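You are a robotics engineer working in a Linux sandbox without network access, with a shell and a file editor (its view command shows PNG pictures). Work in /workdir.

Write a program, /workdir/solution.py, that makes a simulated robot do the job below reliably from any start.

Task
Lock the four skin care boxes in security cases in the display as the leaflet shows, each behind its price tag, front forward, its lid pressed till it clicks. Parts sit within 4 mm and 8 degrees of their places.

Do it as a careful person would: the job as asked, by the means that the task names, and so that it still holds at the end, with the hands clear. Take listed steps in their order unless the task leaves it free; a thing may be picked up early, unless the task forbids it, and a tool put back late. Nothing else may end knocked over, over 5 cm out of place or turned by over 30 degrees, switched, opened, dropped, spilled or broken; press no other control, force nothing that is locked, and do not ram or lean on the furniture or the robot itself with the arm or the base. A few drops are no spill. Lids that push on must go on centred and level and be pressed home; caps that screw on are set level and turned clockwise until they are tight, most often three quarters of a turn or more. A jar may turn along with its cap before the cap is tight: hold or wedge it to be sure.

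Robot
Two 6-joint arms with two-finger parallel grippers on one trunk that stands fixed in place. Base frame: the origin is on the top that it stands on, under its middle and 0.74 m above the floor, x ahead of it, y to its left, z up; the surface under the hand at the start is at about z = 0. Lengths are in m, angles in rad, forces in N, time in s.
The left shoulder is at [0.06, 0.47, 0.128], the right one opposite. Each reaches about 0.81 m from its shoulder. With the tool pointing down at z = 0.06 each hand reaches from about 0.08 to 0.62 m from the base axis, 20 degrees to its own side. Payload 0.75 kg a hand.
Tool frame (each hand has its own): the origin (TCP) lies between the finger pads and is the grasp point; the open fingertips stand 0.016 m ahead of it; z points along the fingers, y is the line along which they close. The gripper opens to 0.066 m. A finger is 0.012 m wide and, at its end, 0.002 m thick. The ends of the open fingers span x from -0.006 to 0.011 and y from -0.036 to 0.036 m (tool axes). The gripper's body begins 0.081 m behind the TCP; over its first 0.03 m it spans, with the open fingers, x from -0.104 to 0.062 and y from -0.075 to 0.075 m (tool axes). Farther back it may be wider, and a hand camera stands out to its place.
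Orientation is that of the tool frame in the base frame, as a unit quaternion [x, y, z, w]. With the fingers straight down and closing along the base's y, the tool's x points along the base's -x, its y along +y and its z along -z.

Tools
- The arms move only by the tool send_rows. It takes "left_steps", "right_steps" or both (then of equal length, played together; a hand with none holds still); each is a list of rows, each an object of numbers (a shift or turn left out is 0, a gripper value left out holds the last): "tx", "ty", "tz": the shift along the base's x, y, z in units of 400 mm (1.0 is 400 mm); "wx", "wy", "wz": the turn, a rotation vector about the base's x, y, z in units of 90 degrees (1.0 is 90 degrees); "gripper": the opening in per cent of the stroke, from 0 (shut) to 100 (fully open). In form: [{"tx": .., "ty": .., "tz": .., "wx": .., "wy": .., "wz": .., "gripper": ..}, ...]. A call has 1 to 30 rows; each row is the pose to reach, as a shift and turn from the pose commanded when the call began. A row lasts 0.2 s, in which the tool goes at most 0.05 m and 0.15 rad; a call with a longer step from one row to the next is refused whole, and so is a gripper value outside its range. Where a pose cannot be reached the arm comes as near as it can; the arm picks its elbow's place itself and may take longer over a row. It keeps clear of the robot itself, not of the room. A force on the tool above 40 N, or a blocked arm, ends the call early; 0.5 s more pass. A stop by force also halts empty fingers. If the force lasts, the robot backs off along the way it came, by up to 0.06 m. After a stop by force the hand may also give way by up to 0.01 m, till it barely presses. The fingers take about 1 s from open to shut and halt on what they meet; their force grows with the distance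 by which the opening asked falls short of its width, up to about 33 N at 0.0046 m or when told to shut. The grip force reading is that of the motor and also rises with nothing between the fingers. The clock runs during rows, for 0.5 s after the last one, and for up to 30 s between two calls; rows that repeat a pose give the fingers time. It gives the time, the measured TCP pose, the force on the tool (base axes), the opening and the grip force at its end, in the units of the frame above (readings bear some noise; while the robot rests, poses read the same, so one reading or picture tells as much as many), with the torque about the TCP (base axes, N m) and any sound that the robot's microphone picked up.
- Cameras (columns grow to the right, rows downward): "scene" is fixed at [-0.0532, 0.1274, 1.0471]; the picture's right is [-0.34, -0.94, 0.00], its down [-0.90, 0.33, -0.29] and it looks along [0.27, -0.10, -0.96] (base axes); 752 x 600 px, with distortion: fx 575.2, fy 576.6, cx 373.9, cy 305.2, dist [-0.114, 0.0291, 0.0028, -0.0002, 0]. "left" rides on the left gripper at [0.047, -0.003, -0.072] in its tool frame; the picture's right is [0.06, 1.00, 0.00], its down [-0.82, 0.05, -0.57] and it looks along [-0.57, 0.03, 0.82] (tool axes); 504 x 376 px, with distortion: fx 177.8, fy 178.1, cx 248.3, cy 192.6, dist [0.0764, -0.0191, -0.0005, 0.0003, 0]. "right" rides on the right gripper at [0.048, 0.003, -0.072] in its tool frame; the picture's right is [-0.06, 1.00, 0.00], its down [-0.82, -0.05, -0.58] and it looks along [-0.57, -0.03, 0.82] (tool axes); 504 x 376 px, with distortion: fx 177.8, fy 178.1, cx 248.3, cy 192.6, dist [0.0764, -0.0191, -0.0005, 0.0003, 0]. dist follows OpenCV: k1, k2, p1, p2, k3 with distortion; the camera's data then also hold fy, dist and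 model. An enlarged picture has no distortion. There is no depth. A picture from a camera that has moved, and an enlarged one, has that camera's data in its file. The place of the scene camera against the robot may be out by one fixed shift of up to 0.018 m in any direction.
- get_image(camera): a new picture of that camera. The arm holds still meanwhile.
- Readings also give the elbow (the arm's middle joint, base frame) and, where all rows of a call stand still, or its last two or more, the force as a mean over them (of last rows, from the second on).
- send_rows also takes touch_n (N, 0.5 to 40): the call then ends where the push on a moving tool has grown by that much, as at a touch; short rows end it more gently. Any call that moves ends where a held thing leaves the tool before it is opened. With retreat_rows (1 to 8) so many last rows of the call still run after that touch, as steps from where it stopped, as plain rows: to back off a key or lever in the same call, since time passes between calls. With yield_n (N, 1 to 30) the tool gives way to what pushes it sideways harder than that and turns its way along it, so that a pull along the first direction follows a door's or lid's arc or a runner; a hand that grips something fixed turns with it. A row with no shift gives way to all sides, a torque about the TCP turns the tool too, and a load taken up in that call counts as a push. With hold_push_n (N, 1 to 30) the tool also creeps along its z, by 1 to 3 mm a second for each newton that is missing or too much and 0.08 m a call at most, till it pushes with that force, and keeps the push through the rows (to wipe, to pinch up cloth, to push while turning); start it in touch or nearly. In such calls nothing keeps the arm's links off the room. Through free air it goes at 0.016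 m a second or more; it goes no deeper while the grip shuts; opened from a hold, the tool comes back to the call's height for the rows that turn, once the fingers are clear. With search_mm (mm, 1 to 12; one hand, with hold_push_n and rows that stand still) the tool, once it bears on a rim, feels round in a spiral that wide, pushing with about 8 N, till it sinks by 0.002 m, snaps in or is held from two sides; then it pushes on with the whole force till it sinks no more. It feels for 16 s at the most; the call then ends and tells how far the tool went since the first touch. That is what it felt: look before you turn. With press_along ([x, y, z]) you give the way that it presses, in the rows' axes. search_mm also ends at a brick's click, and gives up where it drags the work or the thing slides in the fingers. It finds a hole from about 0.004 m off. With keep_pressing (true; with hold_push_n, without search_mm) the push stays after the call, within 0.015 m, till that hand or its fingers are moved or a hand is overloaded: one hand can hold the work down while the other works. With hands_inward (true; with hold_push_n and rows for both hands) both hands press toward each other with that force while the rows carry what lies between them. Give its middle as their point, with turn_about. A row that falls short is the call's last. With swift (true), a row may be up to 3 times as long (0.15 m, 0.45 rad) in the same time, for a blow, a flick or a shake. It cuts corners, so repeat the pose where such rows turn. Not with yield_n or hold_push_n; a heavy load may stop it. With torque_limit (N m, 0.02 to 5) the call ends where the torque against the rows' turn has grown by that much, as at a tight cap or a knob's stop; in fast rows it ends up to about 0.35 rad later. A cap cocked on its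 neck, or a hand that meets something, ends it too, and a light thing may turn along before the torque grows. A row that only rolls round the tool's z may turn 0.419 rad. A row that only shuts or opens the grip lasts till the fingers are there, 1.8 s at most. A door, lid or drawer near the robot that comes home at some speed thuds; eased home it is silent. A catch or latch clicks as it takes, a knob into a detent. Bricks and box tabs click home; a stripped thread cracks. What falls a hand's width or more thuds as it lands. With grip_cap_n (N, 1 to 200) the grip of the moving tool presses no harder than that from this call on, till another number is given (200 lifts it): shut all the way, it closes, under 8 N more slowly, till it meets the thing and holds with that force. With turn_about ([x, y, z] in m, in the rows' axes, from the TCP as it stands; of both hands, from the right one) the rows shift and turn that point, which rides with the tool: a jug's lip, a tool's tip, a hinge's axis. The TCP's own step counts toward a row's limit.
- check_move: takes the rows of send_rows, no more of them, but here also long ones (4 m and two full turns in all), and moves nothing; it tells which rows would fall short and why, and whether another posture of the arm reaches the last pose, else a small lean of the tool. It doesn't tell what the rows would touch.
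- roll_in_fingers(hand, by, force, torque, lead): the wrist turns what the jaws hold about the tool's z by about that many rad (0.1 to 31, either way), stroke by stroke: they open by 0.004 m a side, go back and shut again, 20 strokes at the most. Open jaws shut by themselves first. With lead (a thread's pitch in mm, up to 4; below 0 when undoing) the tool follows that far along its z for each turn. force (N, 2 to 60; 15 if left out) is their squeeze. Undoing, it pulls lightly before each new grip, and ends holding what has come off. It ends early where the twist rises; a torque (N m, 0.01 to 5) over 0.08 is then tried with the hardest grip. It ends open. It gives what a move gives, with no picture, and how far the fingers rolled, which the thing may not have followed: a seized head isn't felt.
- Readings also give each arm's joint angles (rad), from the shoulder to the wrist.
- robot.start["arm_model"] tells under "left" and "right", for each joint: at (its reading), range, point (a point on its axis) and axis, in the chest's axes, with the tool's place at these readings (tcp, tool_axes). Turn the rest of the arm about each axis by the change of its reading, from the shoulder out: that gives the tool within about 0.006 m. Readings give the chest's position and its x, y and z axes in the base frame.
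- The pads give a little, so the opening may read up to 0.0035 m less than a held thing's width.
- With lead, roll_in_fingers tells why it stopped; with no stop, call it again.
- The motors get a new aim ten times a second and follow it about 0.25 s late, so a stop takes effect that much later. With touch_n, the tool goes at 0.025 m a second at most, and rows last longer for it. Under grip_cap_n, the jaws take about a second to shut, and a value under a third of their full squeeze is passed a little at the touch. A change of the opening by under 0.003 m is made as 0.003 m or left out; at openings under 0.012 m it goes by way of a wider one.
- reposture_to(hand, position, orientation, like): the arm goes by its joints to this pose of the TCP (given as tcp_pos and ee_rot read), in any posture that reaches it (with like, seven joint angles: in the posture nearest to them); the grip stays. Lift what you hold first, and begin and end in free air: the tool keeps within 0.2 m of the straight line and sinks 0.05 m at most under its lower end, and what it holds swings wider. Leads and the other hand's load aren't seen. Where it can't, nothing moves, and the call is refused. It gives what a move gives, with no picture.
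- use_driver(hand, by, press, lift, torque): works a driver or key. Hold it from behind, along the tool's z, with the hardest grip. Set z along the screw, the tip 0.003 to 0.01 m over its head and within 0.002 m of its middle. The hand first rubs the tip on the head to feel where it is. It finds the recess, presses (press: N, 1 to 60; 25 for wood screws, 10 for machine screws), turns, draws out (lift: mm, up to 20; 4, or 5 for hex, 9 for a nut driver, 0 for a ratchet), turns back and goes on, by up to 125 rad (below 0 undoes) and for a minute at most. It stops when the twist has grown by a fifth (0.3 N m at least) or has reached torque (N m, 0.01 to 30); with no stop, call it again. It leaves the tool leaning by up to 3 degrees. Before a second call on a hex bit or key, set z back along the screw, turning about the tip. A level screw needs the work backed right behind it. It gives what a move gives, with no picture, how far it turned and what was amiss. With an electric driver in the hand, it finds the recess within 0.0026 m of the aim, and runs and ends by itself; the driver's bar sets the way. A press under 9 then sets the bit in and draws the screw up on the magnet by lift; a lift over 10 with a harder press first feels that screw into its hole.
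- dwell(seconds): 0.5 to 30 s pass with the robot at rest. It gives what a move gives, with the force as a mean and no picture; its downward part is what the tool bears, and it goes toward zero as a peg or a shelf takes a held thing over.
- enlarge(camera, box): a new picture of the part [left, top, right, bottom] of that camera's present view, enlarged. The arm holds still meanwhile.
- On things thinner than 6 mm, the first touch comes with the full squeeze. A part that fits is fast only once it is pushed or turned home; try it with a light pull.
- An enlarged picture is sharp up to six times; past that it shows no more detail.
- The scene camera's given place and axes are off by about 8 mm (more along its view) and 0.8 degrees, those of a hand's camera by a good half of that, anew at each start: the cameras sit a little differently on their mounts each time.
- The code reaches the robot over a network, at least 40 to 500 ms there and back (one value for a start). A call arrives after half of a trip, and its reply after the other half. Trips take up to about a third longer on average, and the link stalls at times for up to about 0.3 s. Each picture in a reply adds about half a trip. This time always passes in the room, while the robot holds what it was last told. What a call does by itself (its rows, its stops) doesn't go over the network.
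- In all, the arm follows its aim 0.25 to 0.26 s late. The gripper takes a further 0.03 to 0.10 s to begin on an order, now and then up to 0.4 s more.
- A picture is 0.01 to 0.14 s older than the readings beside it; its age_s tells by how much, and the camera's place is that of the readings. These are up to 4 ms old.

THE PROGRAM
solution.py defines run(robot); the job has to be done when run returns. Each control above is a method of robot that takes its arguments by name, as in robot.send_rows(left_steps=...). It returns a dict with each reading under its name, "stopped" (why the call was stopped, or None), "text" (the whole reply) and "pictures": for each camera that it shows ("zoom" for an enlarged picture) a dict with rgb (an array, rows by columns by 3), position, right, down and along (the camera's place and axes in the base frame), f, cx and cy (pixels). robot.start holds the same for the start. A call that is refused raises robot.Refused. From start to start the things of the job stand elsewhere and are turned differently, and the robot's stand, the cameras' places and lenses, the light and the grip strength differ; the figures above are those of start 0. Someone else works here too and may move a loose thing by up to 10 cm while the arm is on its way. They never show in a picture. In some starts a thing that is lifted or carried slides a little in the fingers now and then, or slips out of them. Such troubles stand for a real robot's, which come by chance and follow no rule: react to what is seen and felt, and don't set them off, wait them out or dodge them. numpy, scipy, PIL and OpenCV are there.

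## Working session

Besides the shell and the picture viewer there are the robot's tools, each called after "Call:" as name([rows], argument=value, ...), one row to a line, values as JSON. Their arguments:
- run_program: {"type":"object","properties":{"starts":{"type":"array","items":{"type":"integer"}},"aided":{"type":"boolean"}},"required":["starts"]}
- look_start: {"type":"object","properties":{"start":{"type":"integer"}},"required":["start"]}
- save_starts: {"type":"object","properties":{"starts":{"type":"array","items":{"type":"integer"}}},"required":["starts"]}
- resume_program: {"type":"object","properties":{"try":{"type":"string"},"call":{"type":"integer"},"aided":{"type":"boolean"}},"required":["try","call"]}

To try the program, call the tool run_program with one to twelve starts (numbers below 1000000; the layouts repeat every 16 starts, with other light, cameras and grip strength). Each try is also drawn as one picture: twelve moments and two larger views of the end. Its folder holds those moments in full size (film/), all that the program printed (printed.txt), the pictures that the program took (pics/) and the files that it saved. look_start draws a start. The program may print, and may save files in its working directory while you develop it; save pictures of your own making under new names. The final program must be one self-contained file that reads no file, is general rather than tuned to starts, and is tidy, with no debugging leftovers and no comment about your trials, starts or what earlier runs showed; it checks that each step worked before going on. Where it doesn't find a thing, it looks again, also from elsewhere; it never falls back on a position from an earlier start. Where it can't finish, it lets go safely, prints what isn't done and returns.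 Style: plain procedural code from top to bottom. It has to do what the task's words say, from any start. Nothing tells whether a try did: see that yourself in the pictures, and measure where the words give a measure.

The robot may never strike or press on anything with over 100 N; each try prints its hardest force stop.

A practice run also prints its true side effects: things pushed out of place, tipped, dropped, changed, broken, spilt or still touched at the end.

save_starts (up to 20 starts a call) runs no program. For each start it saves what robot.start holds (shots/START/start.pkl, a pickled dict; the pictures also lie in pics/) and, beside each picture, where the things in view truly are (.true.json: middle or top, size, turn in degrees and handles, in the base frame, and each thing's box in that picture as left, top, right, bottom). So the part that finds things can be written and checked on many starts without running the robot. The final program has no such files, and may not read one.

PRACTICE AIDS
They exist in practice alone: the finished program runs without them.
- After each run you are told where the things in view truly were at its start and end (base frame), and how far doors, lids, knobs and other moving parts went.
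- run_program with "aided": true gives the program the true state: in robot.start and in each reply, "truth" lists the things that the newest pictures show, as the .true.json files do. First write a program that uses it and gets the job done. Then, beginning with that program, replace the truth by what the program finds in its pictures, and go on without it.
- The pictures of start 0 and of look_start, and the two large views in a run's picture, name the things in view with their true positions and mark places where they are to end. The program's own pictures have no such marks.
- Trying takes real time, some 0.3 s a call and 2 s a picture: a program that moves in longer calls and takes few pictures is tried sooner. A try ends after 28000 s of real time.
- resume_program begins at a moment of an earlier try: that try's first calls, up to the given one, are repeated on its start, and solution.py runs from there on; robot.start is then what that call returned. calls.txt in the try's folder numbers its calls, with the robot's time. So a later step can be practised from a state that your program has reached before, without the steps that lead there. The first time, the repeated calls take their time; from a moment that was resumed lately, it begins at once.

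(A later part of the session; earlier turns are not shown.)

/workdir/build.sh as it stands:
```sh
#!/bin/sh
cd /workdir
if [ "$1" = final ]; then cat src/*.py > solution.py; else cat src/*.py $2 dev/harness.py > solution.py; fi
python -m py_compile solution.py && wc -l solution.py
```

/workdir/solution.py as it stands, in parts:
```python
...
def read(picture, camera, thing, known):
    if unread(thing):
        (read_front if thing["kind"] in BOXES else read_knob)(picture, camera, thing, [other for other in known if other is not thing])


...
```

View /workdir/runs/020_start39/film.png

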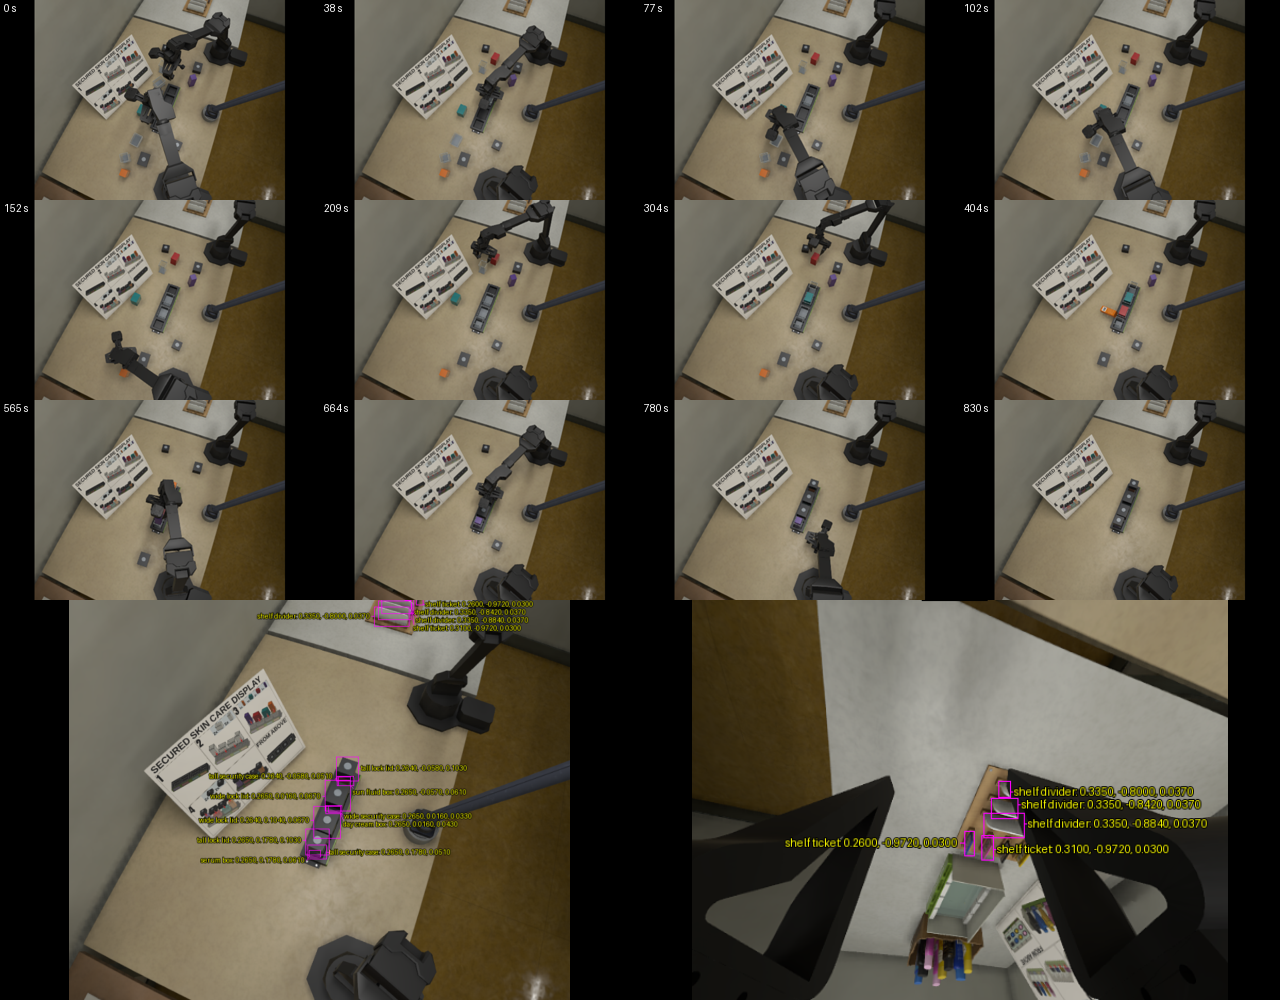

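```bash
cd /workdir; cp -r src /tmp/src_v5; cat src/20_vision.py src/25_search.py
```

```text
# ---------------------------------------------------------------- fitting shapes to pictures

def prepare(raw):
    """A picture without distortion, with its camera's given pose."""
    rgb = raw["rgb"].astype(np.float32)
    h, w = rgb.shape[:2]
    free = np.ones((h, w), np.uint8)
    if "dist" in raw:
        given = np.array([[raw["f"], 0, raw["cx"]], [0, raw["fy"], raw["cy"]], [0, 0, 1]])
        plain = np.array([[raw["f"], 0, raw["cx"]], [0, raw["f"], raw["cy"]], [0, 0, 1]])
        u, v = cv2.initUndistortRectifyMap(given, np.array(raw["dist"], float), None, plain, (w, h), cv2.CV_32FC1)
        rgb = cv2.remap(rgb, u, v, cv2.INTER_CUBIC, borderMode=cv2.BORDER_REPLICATE)
        free = ((u >= 0) & (u <= w - 1) & (v >= 0) & (v <= h - 1)).astype(np.uint8)
    free = cv2.erode(free, np.ones((5, 5), np.uint8), borderValue=0)
    axes = Rotation.from_matrix(np.c_[raw["right"], raw["down"], raw["along"]]).as_matrix()
    return dict(rgb=cv2.GaussianBlur(rgb, (0, 0), 0.6), free=free, f=raw["f"], barrel=raw.get("dist", [0, 0])[:2],
                centre=np.array([raw["cx"], raw["cy"]]), given=pose(raw["position"], axes))


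def project(picture, camera, points):
    """Pixels and depths of points."""
    local = (np.asarray(points) - camera[:3, 3]) @ camera[:3, :3]
    depth = np.maximum(local[..., 2], 1e-3)
    return picture["centre"] + picture["f"] * local[..., :2] / depth[..., None], depth


def pixels_at(image, uv):
    flat = uv.reshape(len(uv), -1, 2).astype(np.float32)
    values = cv2.remap(image, flat, None, cv2.INTER_LINEAR, borderMode=cv2.BORDER_REPLICATE)
    return values.reshape(uv.shape[:-1] + image.shape[2:])


def in_view(picture, uv):
    h, w = picture["free"].shape
    at = np.clip(np.rint(uv), 0, [w - 1, h - 1]).astype(int)
    return picture["free"][at[..., 1], at[..., 0]] > 0


def solid_blocks(things):
    return [(thing["pose"] @ pose(middle), size) for thing in things for middle, size in SHAPE[thing["kind"]]["blocks"]]


def hidden(eye, points, blocks, margin=-0.3 * MM):
    """Which points have one of the blocks between them and the eye."""
    result = np.zeros(len(points), bool)
    for T, size in blocks:
        start = (eye - T[:3, 3]) @ T[:3, :3]
        way = (points - eye) @ T[:3, :3] + 1e-12
        a, b = (-size / 2 - margin - start) / way, (size / 2 + margin - start) / way
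        enter, leave = np.minimum(a, b).max(axis=1), np.maximum(a, b).min(axis=1)
        result |= (enter < leave) & (leave > 0) & (enter < 1)
    return result


def visible_edges(picture, camera, thing, others=()):
    """The edge samples of a thing that the picture should show."""
    T, eye = thing["pose"], camera[:3, 3]
    shape = SHAPE[thing["kind"] + " side on" * side_on(thing, eye)]
    sight = unit(place(inverse(T), eye) - shape["point"])
    facing, beyond = (shape["normal"] * sight).sum(1), (shape["other"] * sight).sum(1)
    higher = (shape["normal"] - shape["other"]) @ T[2, :3] > 0.7
    keep = np.flatnonzero((facing > 0) & ((beyond <= 0) | (higher & (beyond > 0.1))))
    points = place(T, shape["point"][keep])
    uv, depth = project(picture, camera, points)
    good = in_view(picture, uv) & (depth > 0.02)
    if good.any():
        good[good] = ~(hidden(eye, points[good], solid_blocks([thing]))
                       | hidden(eye, points[good], solid_blocks(o for o in others if o is not thing), 0.5 * MM))
    keep, points, uv, depth = keep[good], points[good], uv[good], depth[good]
    run = project(picture, camera, points + MM * shape["along"][keep] @ T[:3, :3].T)[0] - uv
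    across = unit(run)[:, ::-1] * [-1, 1]
    inward = project(picture, camera, points + MM * shape["inward"][keep] @ T[:3, :3].T)[0] - uv
    reach = (across * inward).sum(1)
    return dict(point=shape["point"][keep], uv=uv, depth=depth, run=run, across=across * np.where(reach < 0, -1, 1)[:, None],
                colour=np.where(beyond[keep, None] <= 0, shape["outline"][keep], shape["crease"][keep]),
                width=shape["width"][keep] / MM * np.abs(reach), line=shape["width"][keep] > 0,
                sure=beyond[keep] <= 0, number=shape["number"][keep], weight=np.clip(norm(run) * 4 / 5, 0, 1))


def edge_response(picture, edges, reach):
    """How well each sample's edge shows at whole pixels from -reach to reach across it."""
    gap = np.where(edges["line"], np.clip(np.rint(edges["width"] / 2 + 1.3), 2, 6), 1).astype(int)
    pad = int(gap.max())
    steps = np.arange(-reach - pad, reach + pad + 1)
    run = unit(edges["run"]) * np.clip(norm(edges["run"]) * 0.8, 0.8, 3)[:, None]
    uv = (edges["uv"][:, None, None] + steps[:, None, None] * edges["across"][:, None, None]
          + np.arange(-2, 3)[:, None] * run[:, None, None])
    profile = np.einsum("nstc,nc->ns", pixels_at(picture["rgb"], uv), edges["colour"]) / 5
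    at = np.arange(pad, pad + 2 * reach + 1)
    inner = np.take_along_axis(profile, at + gap[:, None], axis=1)
    outer = np.take_along_axis(profile, at - gap[:, None], axis=1)
    ridge = 1.5 * (profile[:, at] - 0.65 * np.maximum(inner, outer) - 0.35 * np.minimum(inner, outer))
    response = np.where(edges["line"][:, None], ridge, inner - outer)
    return response * in_view(picture, uv[:, at, 2])


def edge_points(picture, edges, reach):
    """For each sample, the best edge within reach: its distance in pixels and how far to trust it."""
    response = edge_response(picture, edges, reach + 1)
    before, middle, after = response[:, :-2], response[:, 1:-1], response[:, 2:]
    steps = np.arange(-reach, reach + 1)
    merit = np.sqrt(np.maximum(middle, 0)) * np.exp(-0.7 * (steps / reach) ** 2)
    merit *= (middle >= before) & (middle > after) & (before != 0) & (after != 0)
    best = merit.argmax(axis=1)
    rows = np.arange(len(best))
    a, b, c = before[rows, best], middle[rows, best], after[rows, best]
    distance = steps[best] + np.clip(0.5 * (a - c) / np.minimum(a - 2 * b + c, -1e-6), -0.5, 0.5)
    return distance, np.clip((b - 2.0) / 6.0, 0, 1) * (merit[rows, best] > 0)


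def pixel_gradient(picture, camera, points, across):
    """Change of each point's pixel across its edge per metre that the point moves."""
    local = (points - camera[:3, 3]) @ camera[:3, :3]
    slope = np.c_[across, -(across * local[:, :2]).sum(1) / local[:, 2]] * (picture["f"] / local[:, 2:])
    return slope @ camera[:3, :3].T


def steady(T):
    """A camera whose pose is not to be refined."""
    return dict(pose=T, cov=spread(0.001, 0.001))


def fit(pictures, camera, things, reaches=(8, 5, 3, 2, 2), others=()):
    """Refine a camera and things on pictures of that camera.

    Each is a dict with a pose and its covariance; an optional "prior" is the pose that the covariance
    belongs to.  A thing marked "held" rides with the camera.  Refined copies come back, the things
    with "support", the share of their expected edges that was found, and "seen", the amount of them.
    """
    bodies = [dict(body) for body in [camera] + list(things)]
    priors = [body.pop("prior", body["pose"]) for body in bodies]
    trusts = [np.linalg.inv(body["cov"]) for body in bodies]
    first = bodies[0]["pose"]
    size = 6 * len(bodies)
    for reach in reaches:
        found = []
        for k, thing in enumerate(bodies[1:], 1):
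            for picture in pictures:
                edges = visible_edges(picture, bodies[0]["pose"], thing, bodies[1:] + list(others))
                if len(edges["uv"]) >= 4:
                    distance, trust = edge_points(picture, edges, reach)
                    share = np.bincount(edges["number"], edges["weight"])[edges["number"]]
                    noise = 0.3 ** 2 + (0.15 * MM * picture["f"] / edges["depth"]) ** 2
                    found.append(dict(edges, k=k, picture=picture, trust=trust, noise=noise,
                                      goal=edges["uv"] + distance[:, None] * edges["across"],
                                      worth=edges["weight"] / np.maximum(1, share / 3) / noise))
        for narrow in (1.0, 0.7, 0.5):
            H, g = np.zeros((size, size)), np.zeros(size)
            eye = bodies[0]["pose"]
            carried = eye @ inverse(first)
            for k, body in enumerate(bodies):
                block = slice(6 * k, 6 * k + 6)
                H[block, block] += trusts[k]
                g[block] += trusts[k] @ offset(carried @ priors[k] if body.get("held") else priors[k], body["pose"])
            for m in found:
                thing = bodies[m["k"]]
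                points = place(thing["pose"], m["point"])
                m["miss"] = ((m["goal"] - project(m["picture"], eye, points)[0]) * m["across"]).sum(1)
                slope = pixel_gradient(m["picture"], eye, points, m["across"])
                J = np.c_[-slope, -np.cross(points - eye[:3, 3], slope), slope, np.cross(points - thing["pose"][:3, 3], slope)]
                if thing.get("held"):
                    J[:, :6] = 0
                scale = np.maximum(0.5 * reach * narrow, 1.5 * np.sqrt(m["noise"]))
                w = m["worth"] * m["trust"] / (1 + (m["miss"] / scale) ** 2) ** 2
                at = np.r_[0:6, 6 * m["k"]:6 * m["k"] + 6]
                H[np.ix_(at, at)] += (J.T * w) @ J
                g[at] += (J.T * w) @ m["miss"]
            step = np.linalg.solve(H, g).reshape(-1, 6)
            for body, d in zip(bodies, step):
                body["pose"] = nudged(body["pose"], d)
            for thing in bodies[1:]:
                if thing.get("held"):
                    thing["pose"] = bodies[0]["pose"] @ inverse(eye) @ thing["pose"]
    cov = np.linalg.inv(H)
    for k, body in enumerate(bodies):
        own = [m for m in found if m["k"] == k]
        body["cov"] = cov[6 * k:6 * k + 6, 6 * k:6 * k + 6]
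        body["seen"] = sum(m["weight"] @ m["sure"] for m in own)
        matched = sum((m["weight"] * m["trust"]) @ (m["sure"] & (m["miss"] ** 2 < 9 * m["noise"])) for m in own)
        body["support"] = min(1, matched / max(body["seen"], 1e-6) * (1.25 if side_on(body, eye[:3, 3]) else 1))
    return bodies[0], bodies[1:]


def best_shifts(picture, edge_sets, radius, step, count=3):
    """The shifts in pixels under which the edges match the picture best, with their scores from 0 to 1."""
    edges = {key: np.concatenate([e[key] for e in edge_sets]) for key in edge_sets[0]}
    if edges["weight"].sum() < 3:
        return []
    marks = np.linspace(0, edges["weight"].sum(), int(min(edges["weight"].sum() * 1.5, 260)) + 2)[1:-1]
    edges = {key: value[np.searchsorted(np.cumsum(edges["weight"]), marks)] for key, value in edges.items()}
    if ("soft", step) not in picture:
        picture["soft", step] = cv2.GaussianBlur(picture["rgb"], (0, 0), 0.55 * step)
    ticks = np.arange(-int(radius / step), int(radius / step) + 1) * step
    shifts = np.stack(np.meshgrid(ticks, ticks), axis=-1)
    uv = (edges["uv"][:, None] + shifts.reshape(-1, 2)).astype(np.float32)
    gap = np.where(edges["line"], np.maximum(edges["width"] / 2 + 1.3, 1.3 * step), max(1, 0.7 * step))
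    side = (gap[:, None] * edges["across"])[:, None].astype(np.float32)
    inner, middle, outer = [(pixels_at(picture["soft", step], uv + s * side) @ edges["colour"][:, :, None].astype(np.float32))[..., 0]
                            for s in (1, 0, -1)]
    response = np.where(edges["line"][:, None], 2 * (middle - 0.65 * np.maximum(inner, outer) - 0.35 * np.minimum(inner, outer)), inner - outer)
    score = np.where(in_view(picture, uv), np.tanh(np.maximum(response, -5) / 10), 0.1).mean(axis=0).reshape(len(ticks), -1)
    score = (score * (1 - 0.15 * (norm(shifts) / radius) ** 2)).astype(np.float32)
    peaks = np.argwhere(score >= cv2.dilate(score, np.ones((5, 5), np.uint8)))
    peaks = sorted(peaks, key=lambda at: -score[at[0], at[1]])[:count]
    return [(shifts[i, j], float(score[i, j])) for i, j in peaks]


def swung(picture, camera, uv, shift):
    """The camera turned so that what it shows at uv moves by shift."""
    before, after = [unit(np.r_[at - picture["centre"], picture["f"]]) for at in (uv, uv + shift)]
    return nudged(camera, np.r_[0, 0, 0, camera[:3, :3] @ np.cross(after, before)])


def align(picture, camera, things, others, blur):
    """Fit a camera whose aim may be out by so many pixels; the best fit comes back."""
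    eye = camera["pose"]
    guesses = [(0, eye)]
    if blur > 4:
        step = max(2, round(blur / 12))
        roll = 2 * np.sqrt(eye[:3, 2] @ camera["cov"][3:, 3:] @ eye[:3, 2])
        guesses = []
        for turn in np.arange(-int(roll / 0.04), int(roll / 0.04) + 1) * 0.04:
            rolled = eye @ pose(R=rot_z(turn))
            edges = [visible_edges(picture, rolled, thing, others) for thing in things if not thing.get("held")]
            for shift, score in best_shifts(picture, edges, blur, step) if edges else []:
                middle = np.concatenate([e["uv"] for e in edges]).mean(axis=0)
                guesses.append((score, swung(picture, rolled, middle, shift)))
        guesses = sorted(guesses, key=lambda guess: -guess[0])[:4] or [(0, eye)]
    fits = []
    for _, guess in guesses:
        start = [dict(thing, pose=guess @ inverse(eye) @ thing["pose"]) if thing.get("held") else thing for thing in things]
        fits.append(fit([picture], dict(camera, pose=guess, prior=eye), start, (8, 6, 4, 3, 2, 2) if blur > 4 else (5, 3, 2, 2), others))
        if match(fits[-1][1]) > 0.75:
            break
    return max(fits, key=lambda result: match(result[1]))


def match(things):
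    """The share of the expected edges of these fitted things that was found, if they are enough to go by."""
    seen = np.array([min(thing["seen"], 60) * (not thing.get("held")) for thing in things])
    return seen @ [thing["support"] for thing in things] / max(seen.sum(), 14)


# ---------------------------------------------------------------- searching a picture for things

COUNT = {"leaflet": 1, "display": 1, "serum": 1, "night cream": 1, "day cream": 1, "sun fluid": 1,
         "tall lid": 2, "wide lid": 2, "tall case": 2, "wide case": 2}
# A material's hue, how far it may stray, and its least and greatest lightness, all against the table's colour.
MATERIAL = {"leaflet": ((0.90, 0.97, 1.13), 0.1, 0.95, 3.0), "display": ((0.87, 0.95, 1.18), 0.25, 0.05, 0.75),
            "serum": ((0.80, 0.70, 1.50), 0.25, 0.15, 1.6), "night cream": ((1.77, 0.54, 0.69), 0.33, 0.15, 1.6),
            "day cream": ((0.40, 1.16, 1.45), 0.33, 0.15, 1.6), "sun fluid": ((1.60, 0.94, 0.46), 0.33, 0.15, 1.6),
            "lid": ((0.87, 0.95, 1.18), 0.25, 0.05, 0.75), "knob": ((0.82, 0.95, 1.23), 0.13, 0.7, 1.6),
            "case": ((0.85, 0.96, 1.19), 0.13, 0.5, 1.3), "rail": ((0.95, 1.3, 0.75), 0.25, 0.2, 1.8)}
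CELL = 4 * MM
TABLE = np.stack(np.meshgrid(np.arange(-0.08, 0.84, CELL), np.arange(-0.62, 0.62, CELL), [0.0], indexing="ij"), axis=-1)[:, :, 0]
# The robot's own feet on the table: middle and radius.
FEET = (((0.0, 0.0), 0.05), ((0.06, 0.47), 0.1), ((0.06, -0.47), 0.1))


def material_of(kind):
    return kind if kind in MATERIAL else kind.split()[1]


def resting(shift_mm, turn_deg):
    """Covariance of a thing that rests on something level."""
    return spread(np.array([shift_mm, shift_mm, 0.15]), np.array([0.05, 0.05, turn_deg]))


def table_colour(picture, camera):
    uv, depth = project(picture, camera, TABLE[25:150:2, 25:-25:2])
    colours = pixels_at(picture["rgb"], uv)[in_view(picture, uv) & (depth > 0.02)]
    warmth = (colours[:, 0] - colours[:, 2]) / (colours.sum(axis=1) + 1)
    plain = (warmth > 0.04) & (warmth < 0.2) & (colours[:, 1] > colours[:, 2])
    return np.median(colours[plain], axis=0) if plain.sum() > 20 else np.array([130.0, 118.0, 96.0])


def likeness(picture, camera, material, points):
    """How much the picture shows this material at these points, from 0 to 1."""
    if "table" not in picture:
        picture["table"] = table_colour(picture, camera)
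    hue, stray, dim, bright = MATERIAL[material]
    uv, depth = project(picture, camera, points)
    colour = np.maximum(pixels_at(picture["rgb"], uv), 1) / picture["table"]
    light = colour.mean(axis=-1)
    alike = np.exp(-(norm(colour / light[..., None] - hue) / stray) ** 4)
    return alike * np.clip(np.minimum(light - dim, bright - light) / 0.1 + 0.5, 0, 1) * in_view(picture, uv) * (depth > 0.02)


def blurred(grid, width):
    return cv2.GaussianBlur(grid, (0, 0), width / CELL, borderType=cv2.BORDER_CONSTANT)


def seeds(picture, camera, kind, known, fallen):
    """Places where a patch of this kind's material shows.  An upright lid is told by its knob, the display by its rail."""
    material, width = material_of(kind), np.sqrt(SIZE[kind][:2].prod())
    height = solid_blocks([dict(kind=kind, pose=stances(kind, False)[0])])[0][0][2, 3]
    points = TABLE + UP * (SIZE[kind][2] if material in ("lid", "display") else height)
    alike = likeness(picture, camera, material, points)
    lit = alike > 0.05
    alike[lit] *= ~hidden(camera[:3, 3], points[lit] + 0.02 * (points[lit] - camera[:3, 3]), solid_blocks(known), 3 * MM)
    for middle, radius in FEET:
        alike[norm(TABLE[..., :2] - middle) < radius] = 0
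    merits = [blurred(alike, 0.3 * width) - 0.7 * blurred(alike, 0.9 * width)]
    if material == "lid":
        hole = cv2.morphologyEx(alike, cv2.MORPH_CLOSE, np.ones((8, 8), np.uint8), borderValue=0) - alike
        merits = [blurred(hole * likeness(picture, camera, "knob", points), 8 * MM)] + merits * fallen
    if material == "display":
        merits = [100 * blurred(likeness(picture, camera, "rail", points), 0.5 * width) * blurred(alike, 0.3 * width)]
    places, span = [], 2 * int(0.4 * width / CELL) + 1
    for merit in merits:
        peaks = np.argwhere((merit >= cv2.dilate(merit, np.ones((span, span), np.uint8))) & (merit > 0.1))
        for i, j in sorted(peaks, key=lambda at: -merit[at[0], at[1]])[:4 if kind in MATERIAL else 12]:
            patch = alike * (norm(points - points[i, j]) < 1.2 * SIZE[kind].max())
            point = np.tensordot(patch, points) / patch.sum() if kind in BOXES else points[i, j]
            places.append(sighted(picture, camera, project(picture, camera, point)[0], height))
    return places


def stances(kind, fallen):
    """The ways in which a thing can rest on the table."""
    size = SIZE[kind]
    if kind == "leaflet":
        return [pose(UP * 0.135, rot_z(a * DEG) @ rot_x(60 * DEG)) for a in range(-130, -49, 5)]
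    if kind == "display":
        return [pose(UP * size[2] / 2, rot_z(a * DEG)) for a in range(-130, -49, 5)]
    square = size[0] == size[1]
    ways = [(np.eye(3), size[2], 90 if square else 180)]
    if fallen:
        round_about = 180 if kind in BOXES else 360
        ways += [(rot_x(90 * DEG), size[1], round_about)] + [(rot_y(90 * DEG), size[0], round_about)] * (not square)
        ways += [(rot_x(180 * DEG), size[2], ways[0][2])] * (kind not in BOXES)
    return [pose(UP * height / 2, rot_z(a * DEG) @ R) for R, height, turn in ways for a in range(0, turn, 15)]


def filled(picture, camera, thing, known):
    """How much of a thing's opaque body shows its material."""
    T, size = solid_blocks([thing])[0]
    points = place(T, np.array(list(itertools.product((-0.35, 0, 0.35), repeat=3))) * size)
    points = points[in_view(picture, project(picture, camera, points)[0]) & ~hidden(camera[:3, 3], points, solid_blocks(known))]
    return likeness(picture, camera, material_of(thing["kind"]), points[None]).mean() if len(points) else 0.0


def best_near(picture, camera, kind, seed, known, fallen):
    """The pose near a seed in which a thing of this kind fits the picture best."""
    eye = camera["pose"]
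    uv, depth = project(picture, eye, seed)
    radius = (12 * MM + 0.22 * SIZE[kind].max()) * picture["f"] / depth
    guesses = []
    for T in stances(kind, fallen):
        body = solid_blocks([dict(kind=kind, pose=T)])[0][0][:3, 3]
        edges = visible_edges(picture, eye, dict(kind=kind, pose=shifted(T, sighted(picture, eye, uv, body[2]) - body)), known)
        for shift, score in best_shifts(picture, [edges], radius, max(1, round(radius / 11)), 1):
            guesses.append((score, shifted(T, sighted(picture, eye, uv + shift, body[2]) - body)))
    fits = []
    first = int(np.clip(0.3 * radius, 3, 9))
    for _, T in sorted(guesses, key=lambda guess: -guess[0])[:4 if fallen else 2]:
        refined, (thing,) = fit([picture], camera, [dict(kind=kind, pose=T, cov=resting(30, 20))], (first, first // 2 + 1, 2, 2), known)
        merit = thing["support"] * min(1, 0.4 + filled(picture, refined["pose"], thing, known)) * min(1, thing["seen"] / 8)
        middle = sighted(picture, eye, project(picture, refined["pose"], thing["pose"][:3, 3])[0], T[2, 3])
        fits.append(dict(thing, merit=merit, pose=pose(middle, thing["pose"][:3, :3]), cov=resting(10, 5)))
    return max(fits, key=lambda thing: thing["merit"], default=None)


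def sighted(picture, camera, uv, height):
    """The point at this height that a pixel shows."""
    ray = camera[:3, :3] @ np.r_[uv - picture["centre"], picture["f"]]
    return camera[:3, 3] + ray * (height - camera[2, 3]) / min(ray[2], -1e-3)


def overlap(a, b):
    """Whether two things would stand in each other."""
    return clearance([pose()], bounds([a]), bounds([b])) < -6 * MM


def search(picture, camera, wanted, known, fallen=False):
    """Look all over a picture for the wanted kinds (one entry a thing); those that are found come back."""
    wanted, found = list(wanted), []
    for material in MATERIAL:
        kinds = [kind for kind in COUNT if kind in wanted and material_of(kind) == material]
        others = list(known) + found
        places = seeds(picture, camera["pose"], kinds[0], others, fallen) if kinds else []
        options = [best_near(picture, camera, kind, seed, others, fallen) for seed in places for kind in kinds]
        for thing in sorted(filter(None, options), key=lambda thing: -thing["merit"]):
            if thing["merit"] > 0.5 and thing["kind"] in wanted and not any(overlap(thing, o) for o in list(known) + found):
                wanted.remove(thing["kind"])
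                found.append(thing)
    return found


# ---------------------------------------------------------------- reading a box's front and a lid's top

# Bands of light print on a face: from and to in shares of its height, counted from the top, and strength.
PRINT_BACK = ((0.11, 0.56, 0.25), (0.63, 0.91, 1.0))
PRINT_FRONT = {"serum": ((0.31, 0.43, 0.4), (0.55, 0.62, 1.0), (0.75, 0.81, 0.3)),
               "sun fluid": ((0.31, 0.43, 0.3), (0.49, 0.67, 1.0), (0.75, 0.81, 0.25)),
               "night cream": ((0.28, 0.41, 0.6), (0.45, 0.72, 1.0), (0.75, 0.8, 0.3)),
               "day cream": ((0.28, 0.41, 0.7), (0.45, 0.72, 0.9), (0.75, 0.8, 0.3))}
INK = {"serum": (0.3, 0.7, 0), "night cream": (0, 0.6, 0.4), "day cream": (0.9, 0.1, 0), "sun fluid": (0, 0.3, 0.7)}


def symmetries(kind, tumbled=False):
    """The turns that map a thing's outline on itself."""
    turns = [rot_z(a * DEG) for a in range(0, 360, 90 if SIZE[kind][0] == SIZE[kind][1] else 180)]
    return [pose(R=R) for R in turns + [R @ rot_x(np.pi) for R in turns] * tumbled]


def print_match(picture, camera, kind, T, bands, known):
    """How well the face of a box towards its -y shows these bands of print; 0 where it isn't seen well."""
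    share = np.linspace(0.06, 0.95, 60)
    across, down = np.meshgrid(np.linspace(-0.33, 0.33, 15), share)
    points = place(T, np.stack([across, np.full_like(down, -0.5), 0.5 - down], axis=-1) * SIZE[kind])
    uv = project(picture, camera, points)[0]
    slant = -T[:3, 1] @ unit(camera[:3, 3] - points[30, 7])
    clear = in_view(picture, uv).ravel() & ~hidden(camera[:3, 3], points.reshape(-1, 3), solid_blocks(known), MM)
    if slant < 0.13 or clear.mean() < 0.97 or norm(uv[0, 7] - uv[-1, 7]) < 18:
        return 0.0
    pattern = sum(level * ((share > a) & (share < b)) for a, b, level in bands)
    profiles = np.c_[(pixels_at(picture["rgb"], uv) @ INK[kind]).mean(axis=1), np.convolve(pattern, np.hanning(6), "same")]
    trend = np.vander(share, 2)
    seen, wanted = (profiles - trend @ np.linalg.lstsq(trend, profiles, rcond=None)[0]).T
    return seen @ unit(wanted) / np.sqrt(seen @ seen + 1.2 ** 2 * len(seen))


def read_front(picture, camera, thing, others):
    """Turn a box's frame so that its printed front lies towards -y, if the picture tells."""
    kind = thing["kind"]
    poses = [thing["pose"] @ S for S in symmetries(kind, thing.get("tumbled", False))]
    scores = np.array([print_match(picture, camera, kind, T, PRINT_FRONT[kind], others)
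                       + print_match(picture, camera, kind, T @ pose(R=rot_z(np.pi)), PRINT_BACK, others) for T in poses])
    second, best = np.sort(scores)[-2:]
    if best > 0.62 and best - second > 0.25:
        thing.update(pose=poses[scores.argmax()], read=True)


def read_knob(picture, camera, thing, others):
    """Turn a lid's frame so that its knob lies towards +z, if the picture tells."""
    T, top = thing["pose"], SIZE[thing["kind"]][2] / 2
    sight = unit(camera[:3, 3] - T[:3, 3])
    away, facing = sorted([T, T @ pose(-UP * LID_KNOB, rot_x(np.pi))], key=lambda T: T[:3, 2] @ sight)
    points = place(facing, np.r_[circle(0, 0, top, 6 * MM, 8), circle(0, 0, top - LID_KNOB, 17 * MM, 8)])
    uv = project(picture, camera, points)[0]
    if facing[:3, 2] @ sight > 0.35 and in_view(picture, uv).all() and not hidden(camera[:3, 3], points, solid_blocks(others), MM).any():
        knob, face = (pixels_at(picture["rgb"], uv.reshape(2, 8, 2)) @ LIGHT + 3)
        true = facing if np.sort(knob / face)[2] > 1.25 else away
        thing.update(pose=shifted(true, UP * (T[2, 3] - true[2, 3])), read=True)


def unread(thing):
    """Whether a thing's outline leaves open which way round it is."""
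    return not thing.get("read") and (thing["kind"] in BOXES or "lid" in thing["kind"] and thing.get("tumbled", False))


def read(picture, camera, thing, known):
    if unread(thing):
        (read_front if thing["kind"] in BOXES else read_knob)(picture, camera, thing, [other for other in known if other is not thing])
```

```bash
cd /workdir; python - <<'EOF'
import re,glob
for f in sorted(glob.glob('/workdir/src/*.py')):
    s=open(f).read()
    if not f.endswith('00_head.py'): s='\n\n'+s.lstrip('\n')
    open(f,'w').write(s.rstrip('\n')+'\n')
EOF
./build.sh final; awk '{ if (length>140) n++ } END {print n" lines over 140"}' solution.py; grep -n "print(" solution.py
```

```text
2020 solution.py
4 lines over 140
2015:            print("Not done: the %s hand is not clear (%s)." % (hand, trouble))
2018:            print("Not done: the %s is not in its place behind the %s tag." % (kind, box))
2020:        print("All four boxes are locked in their cases.")
```

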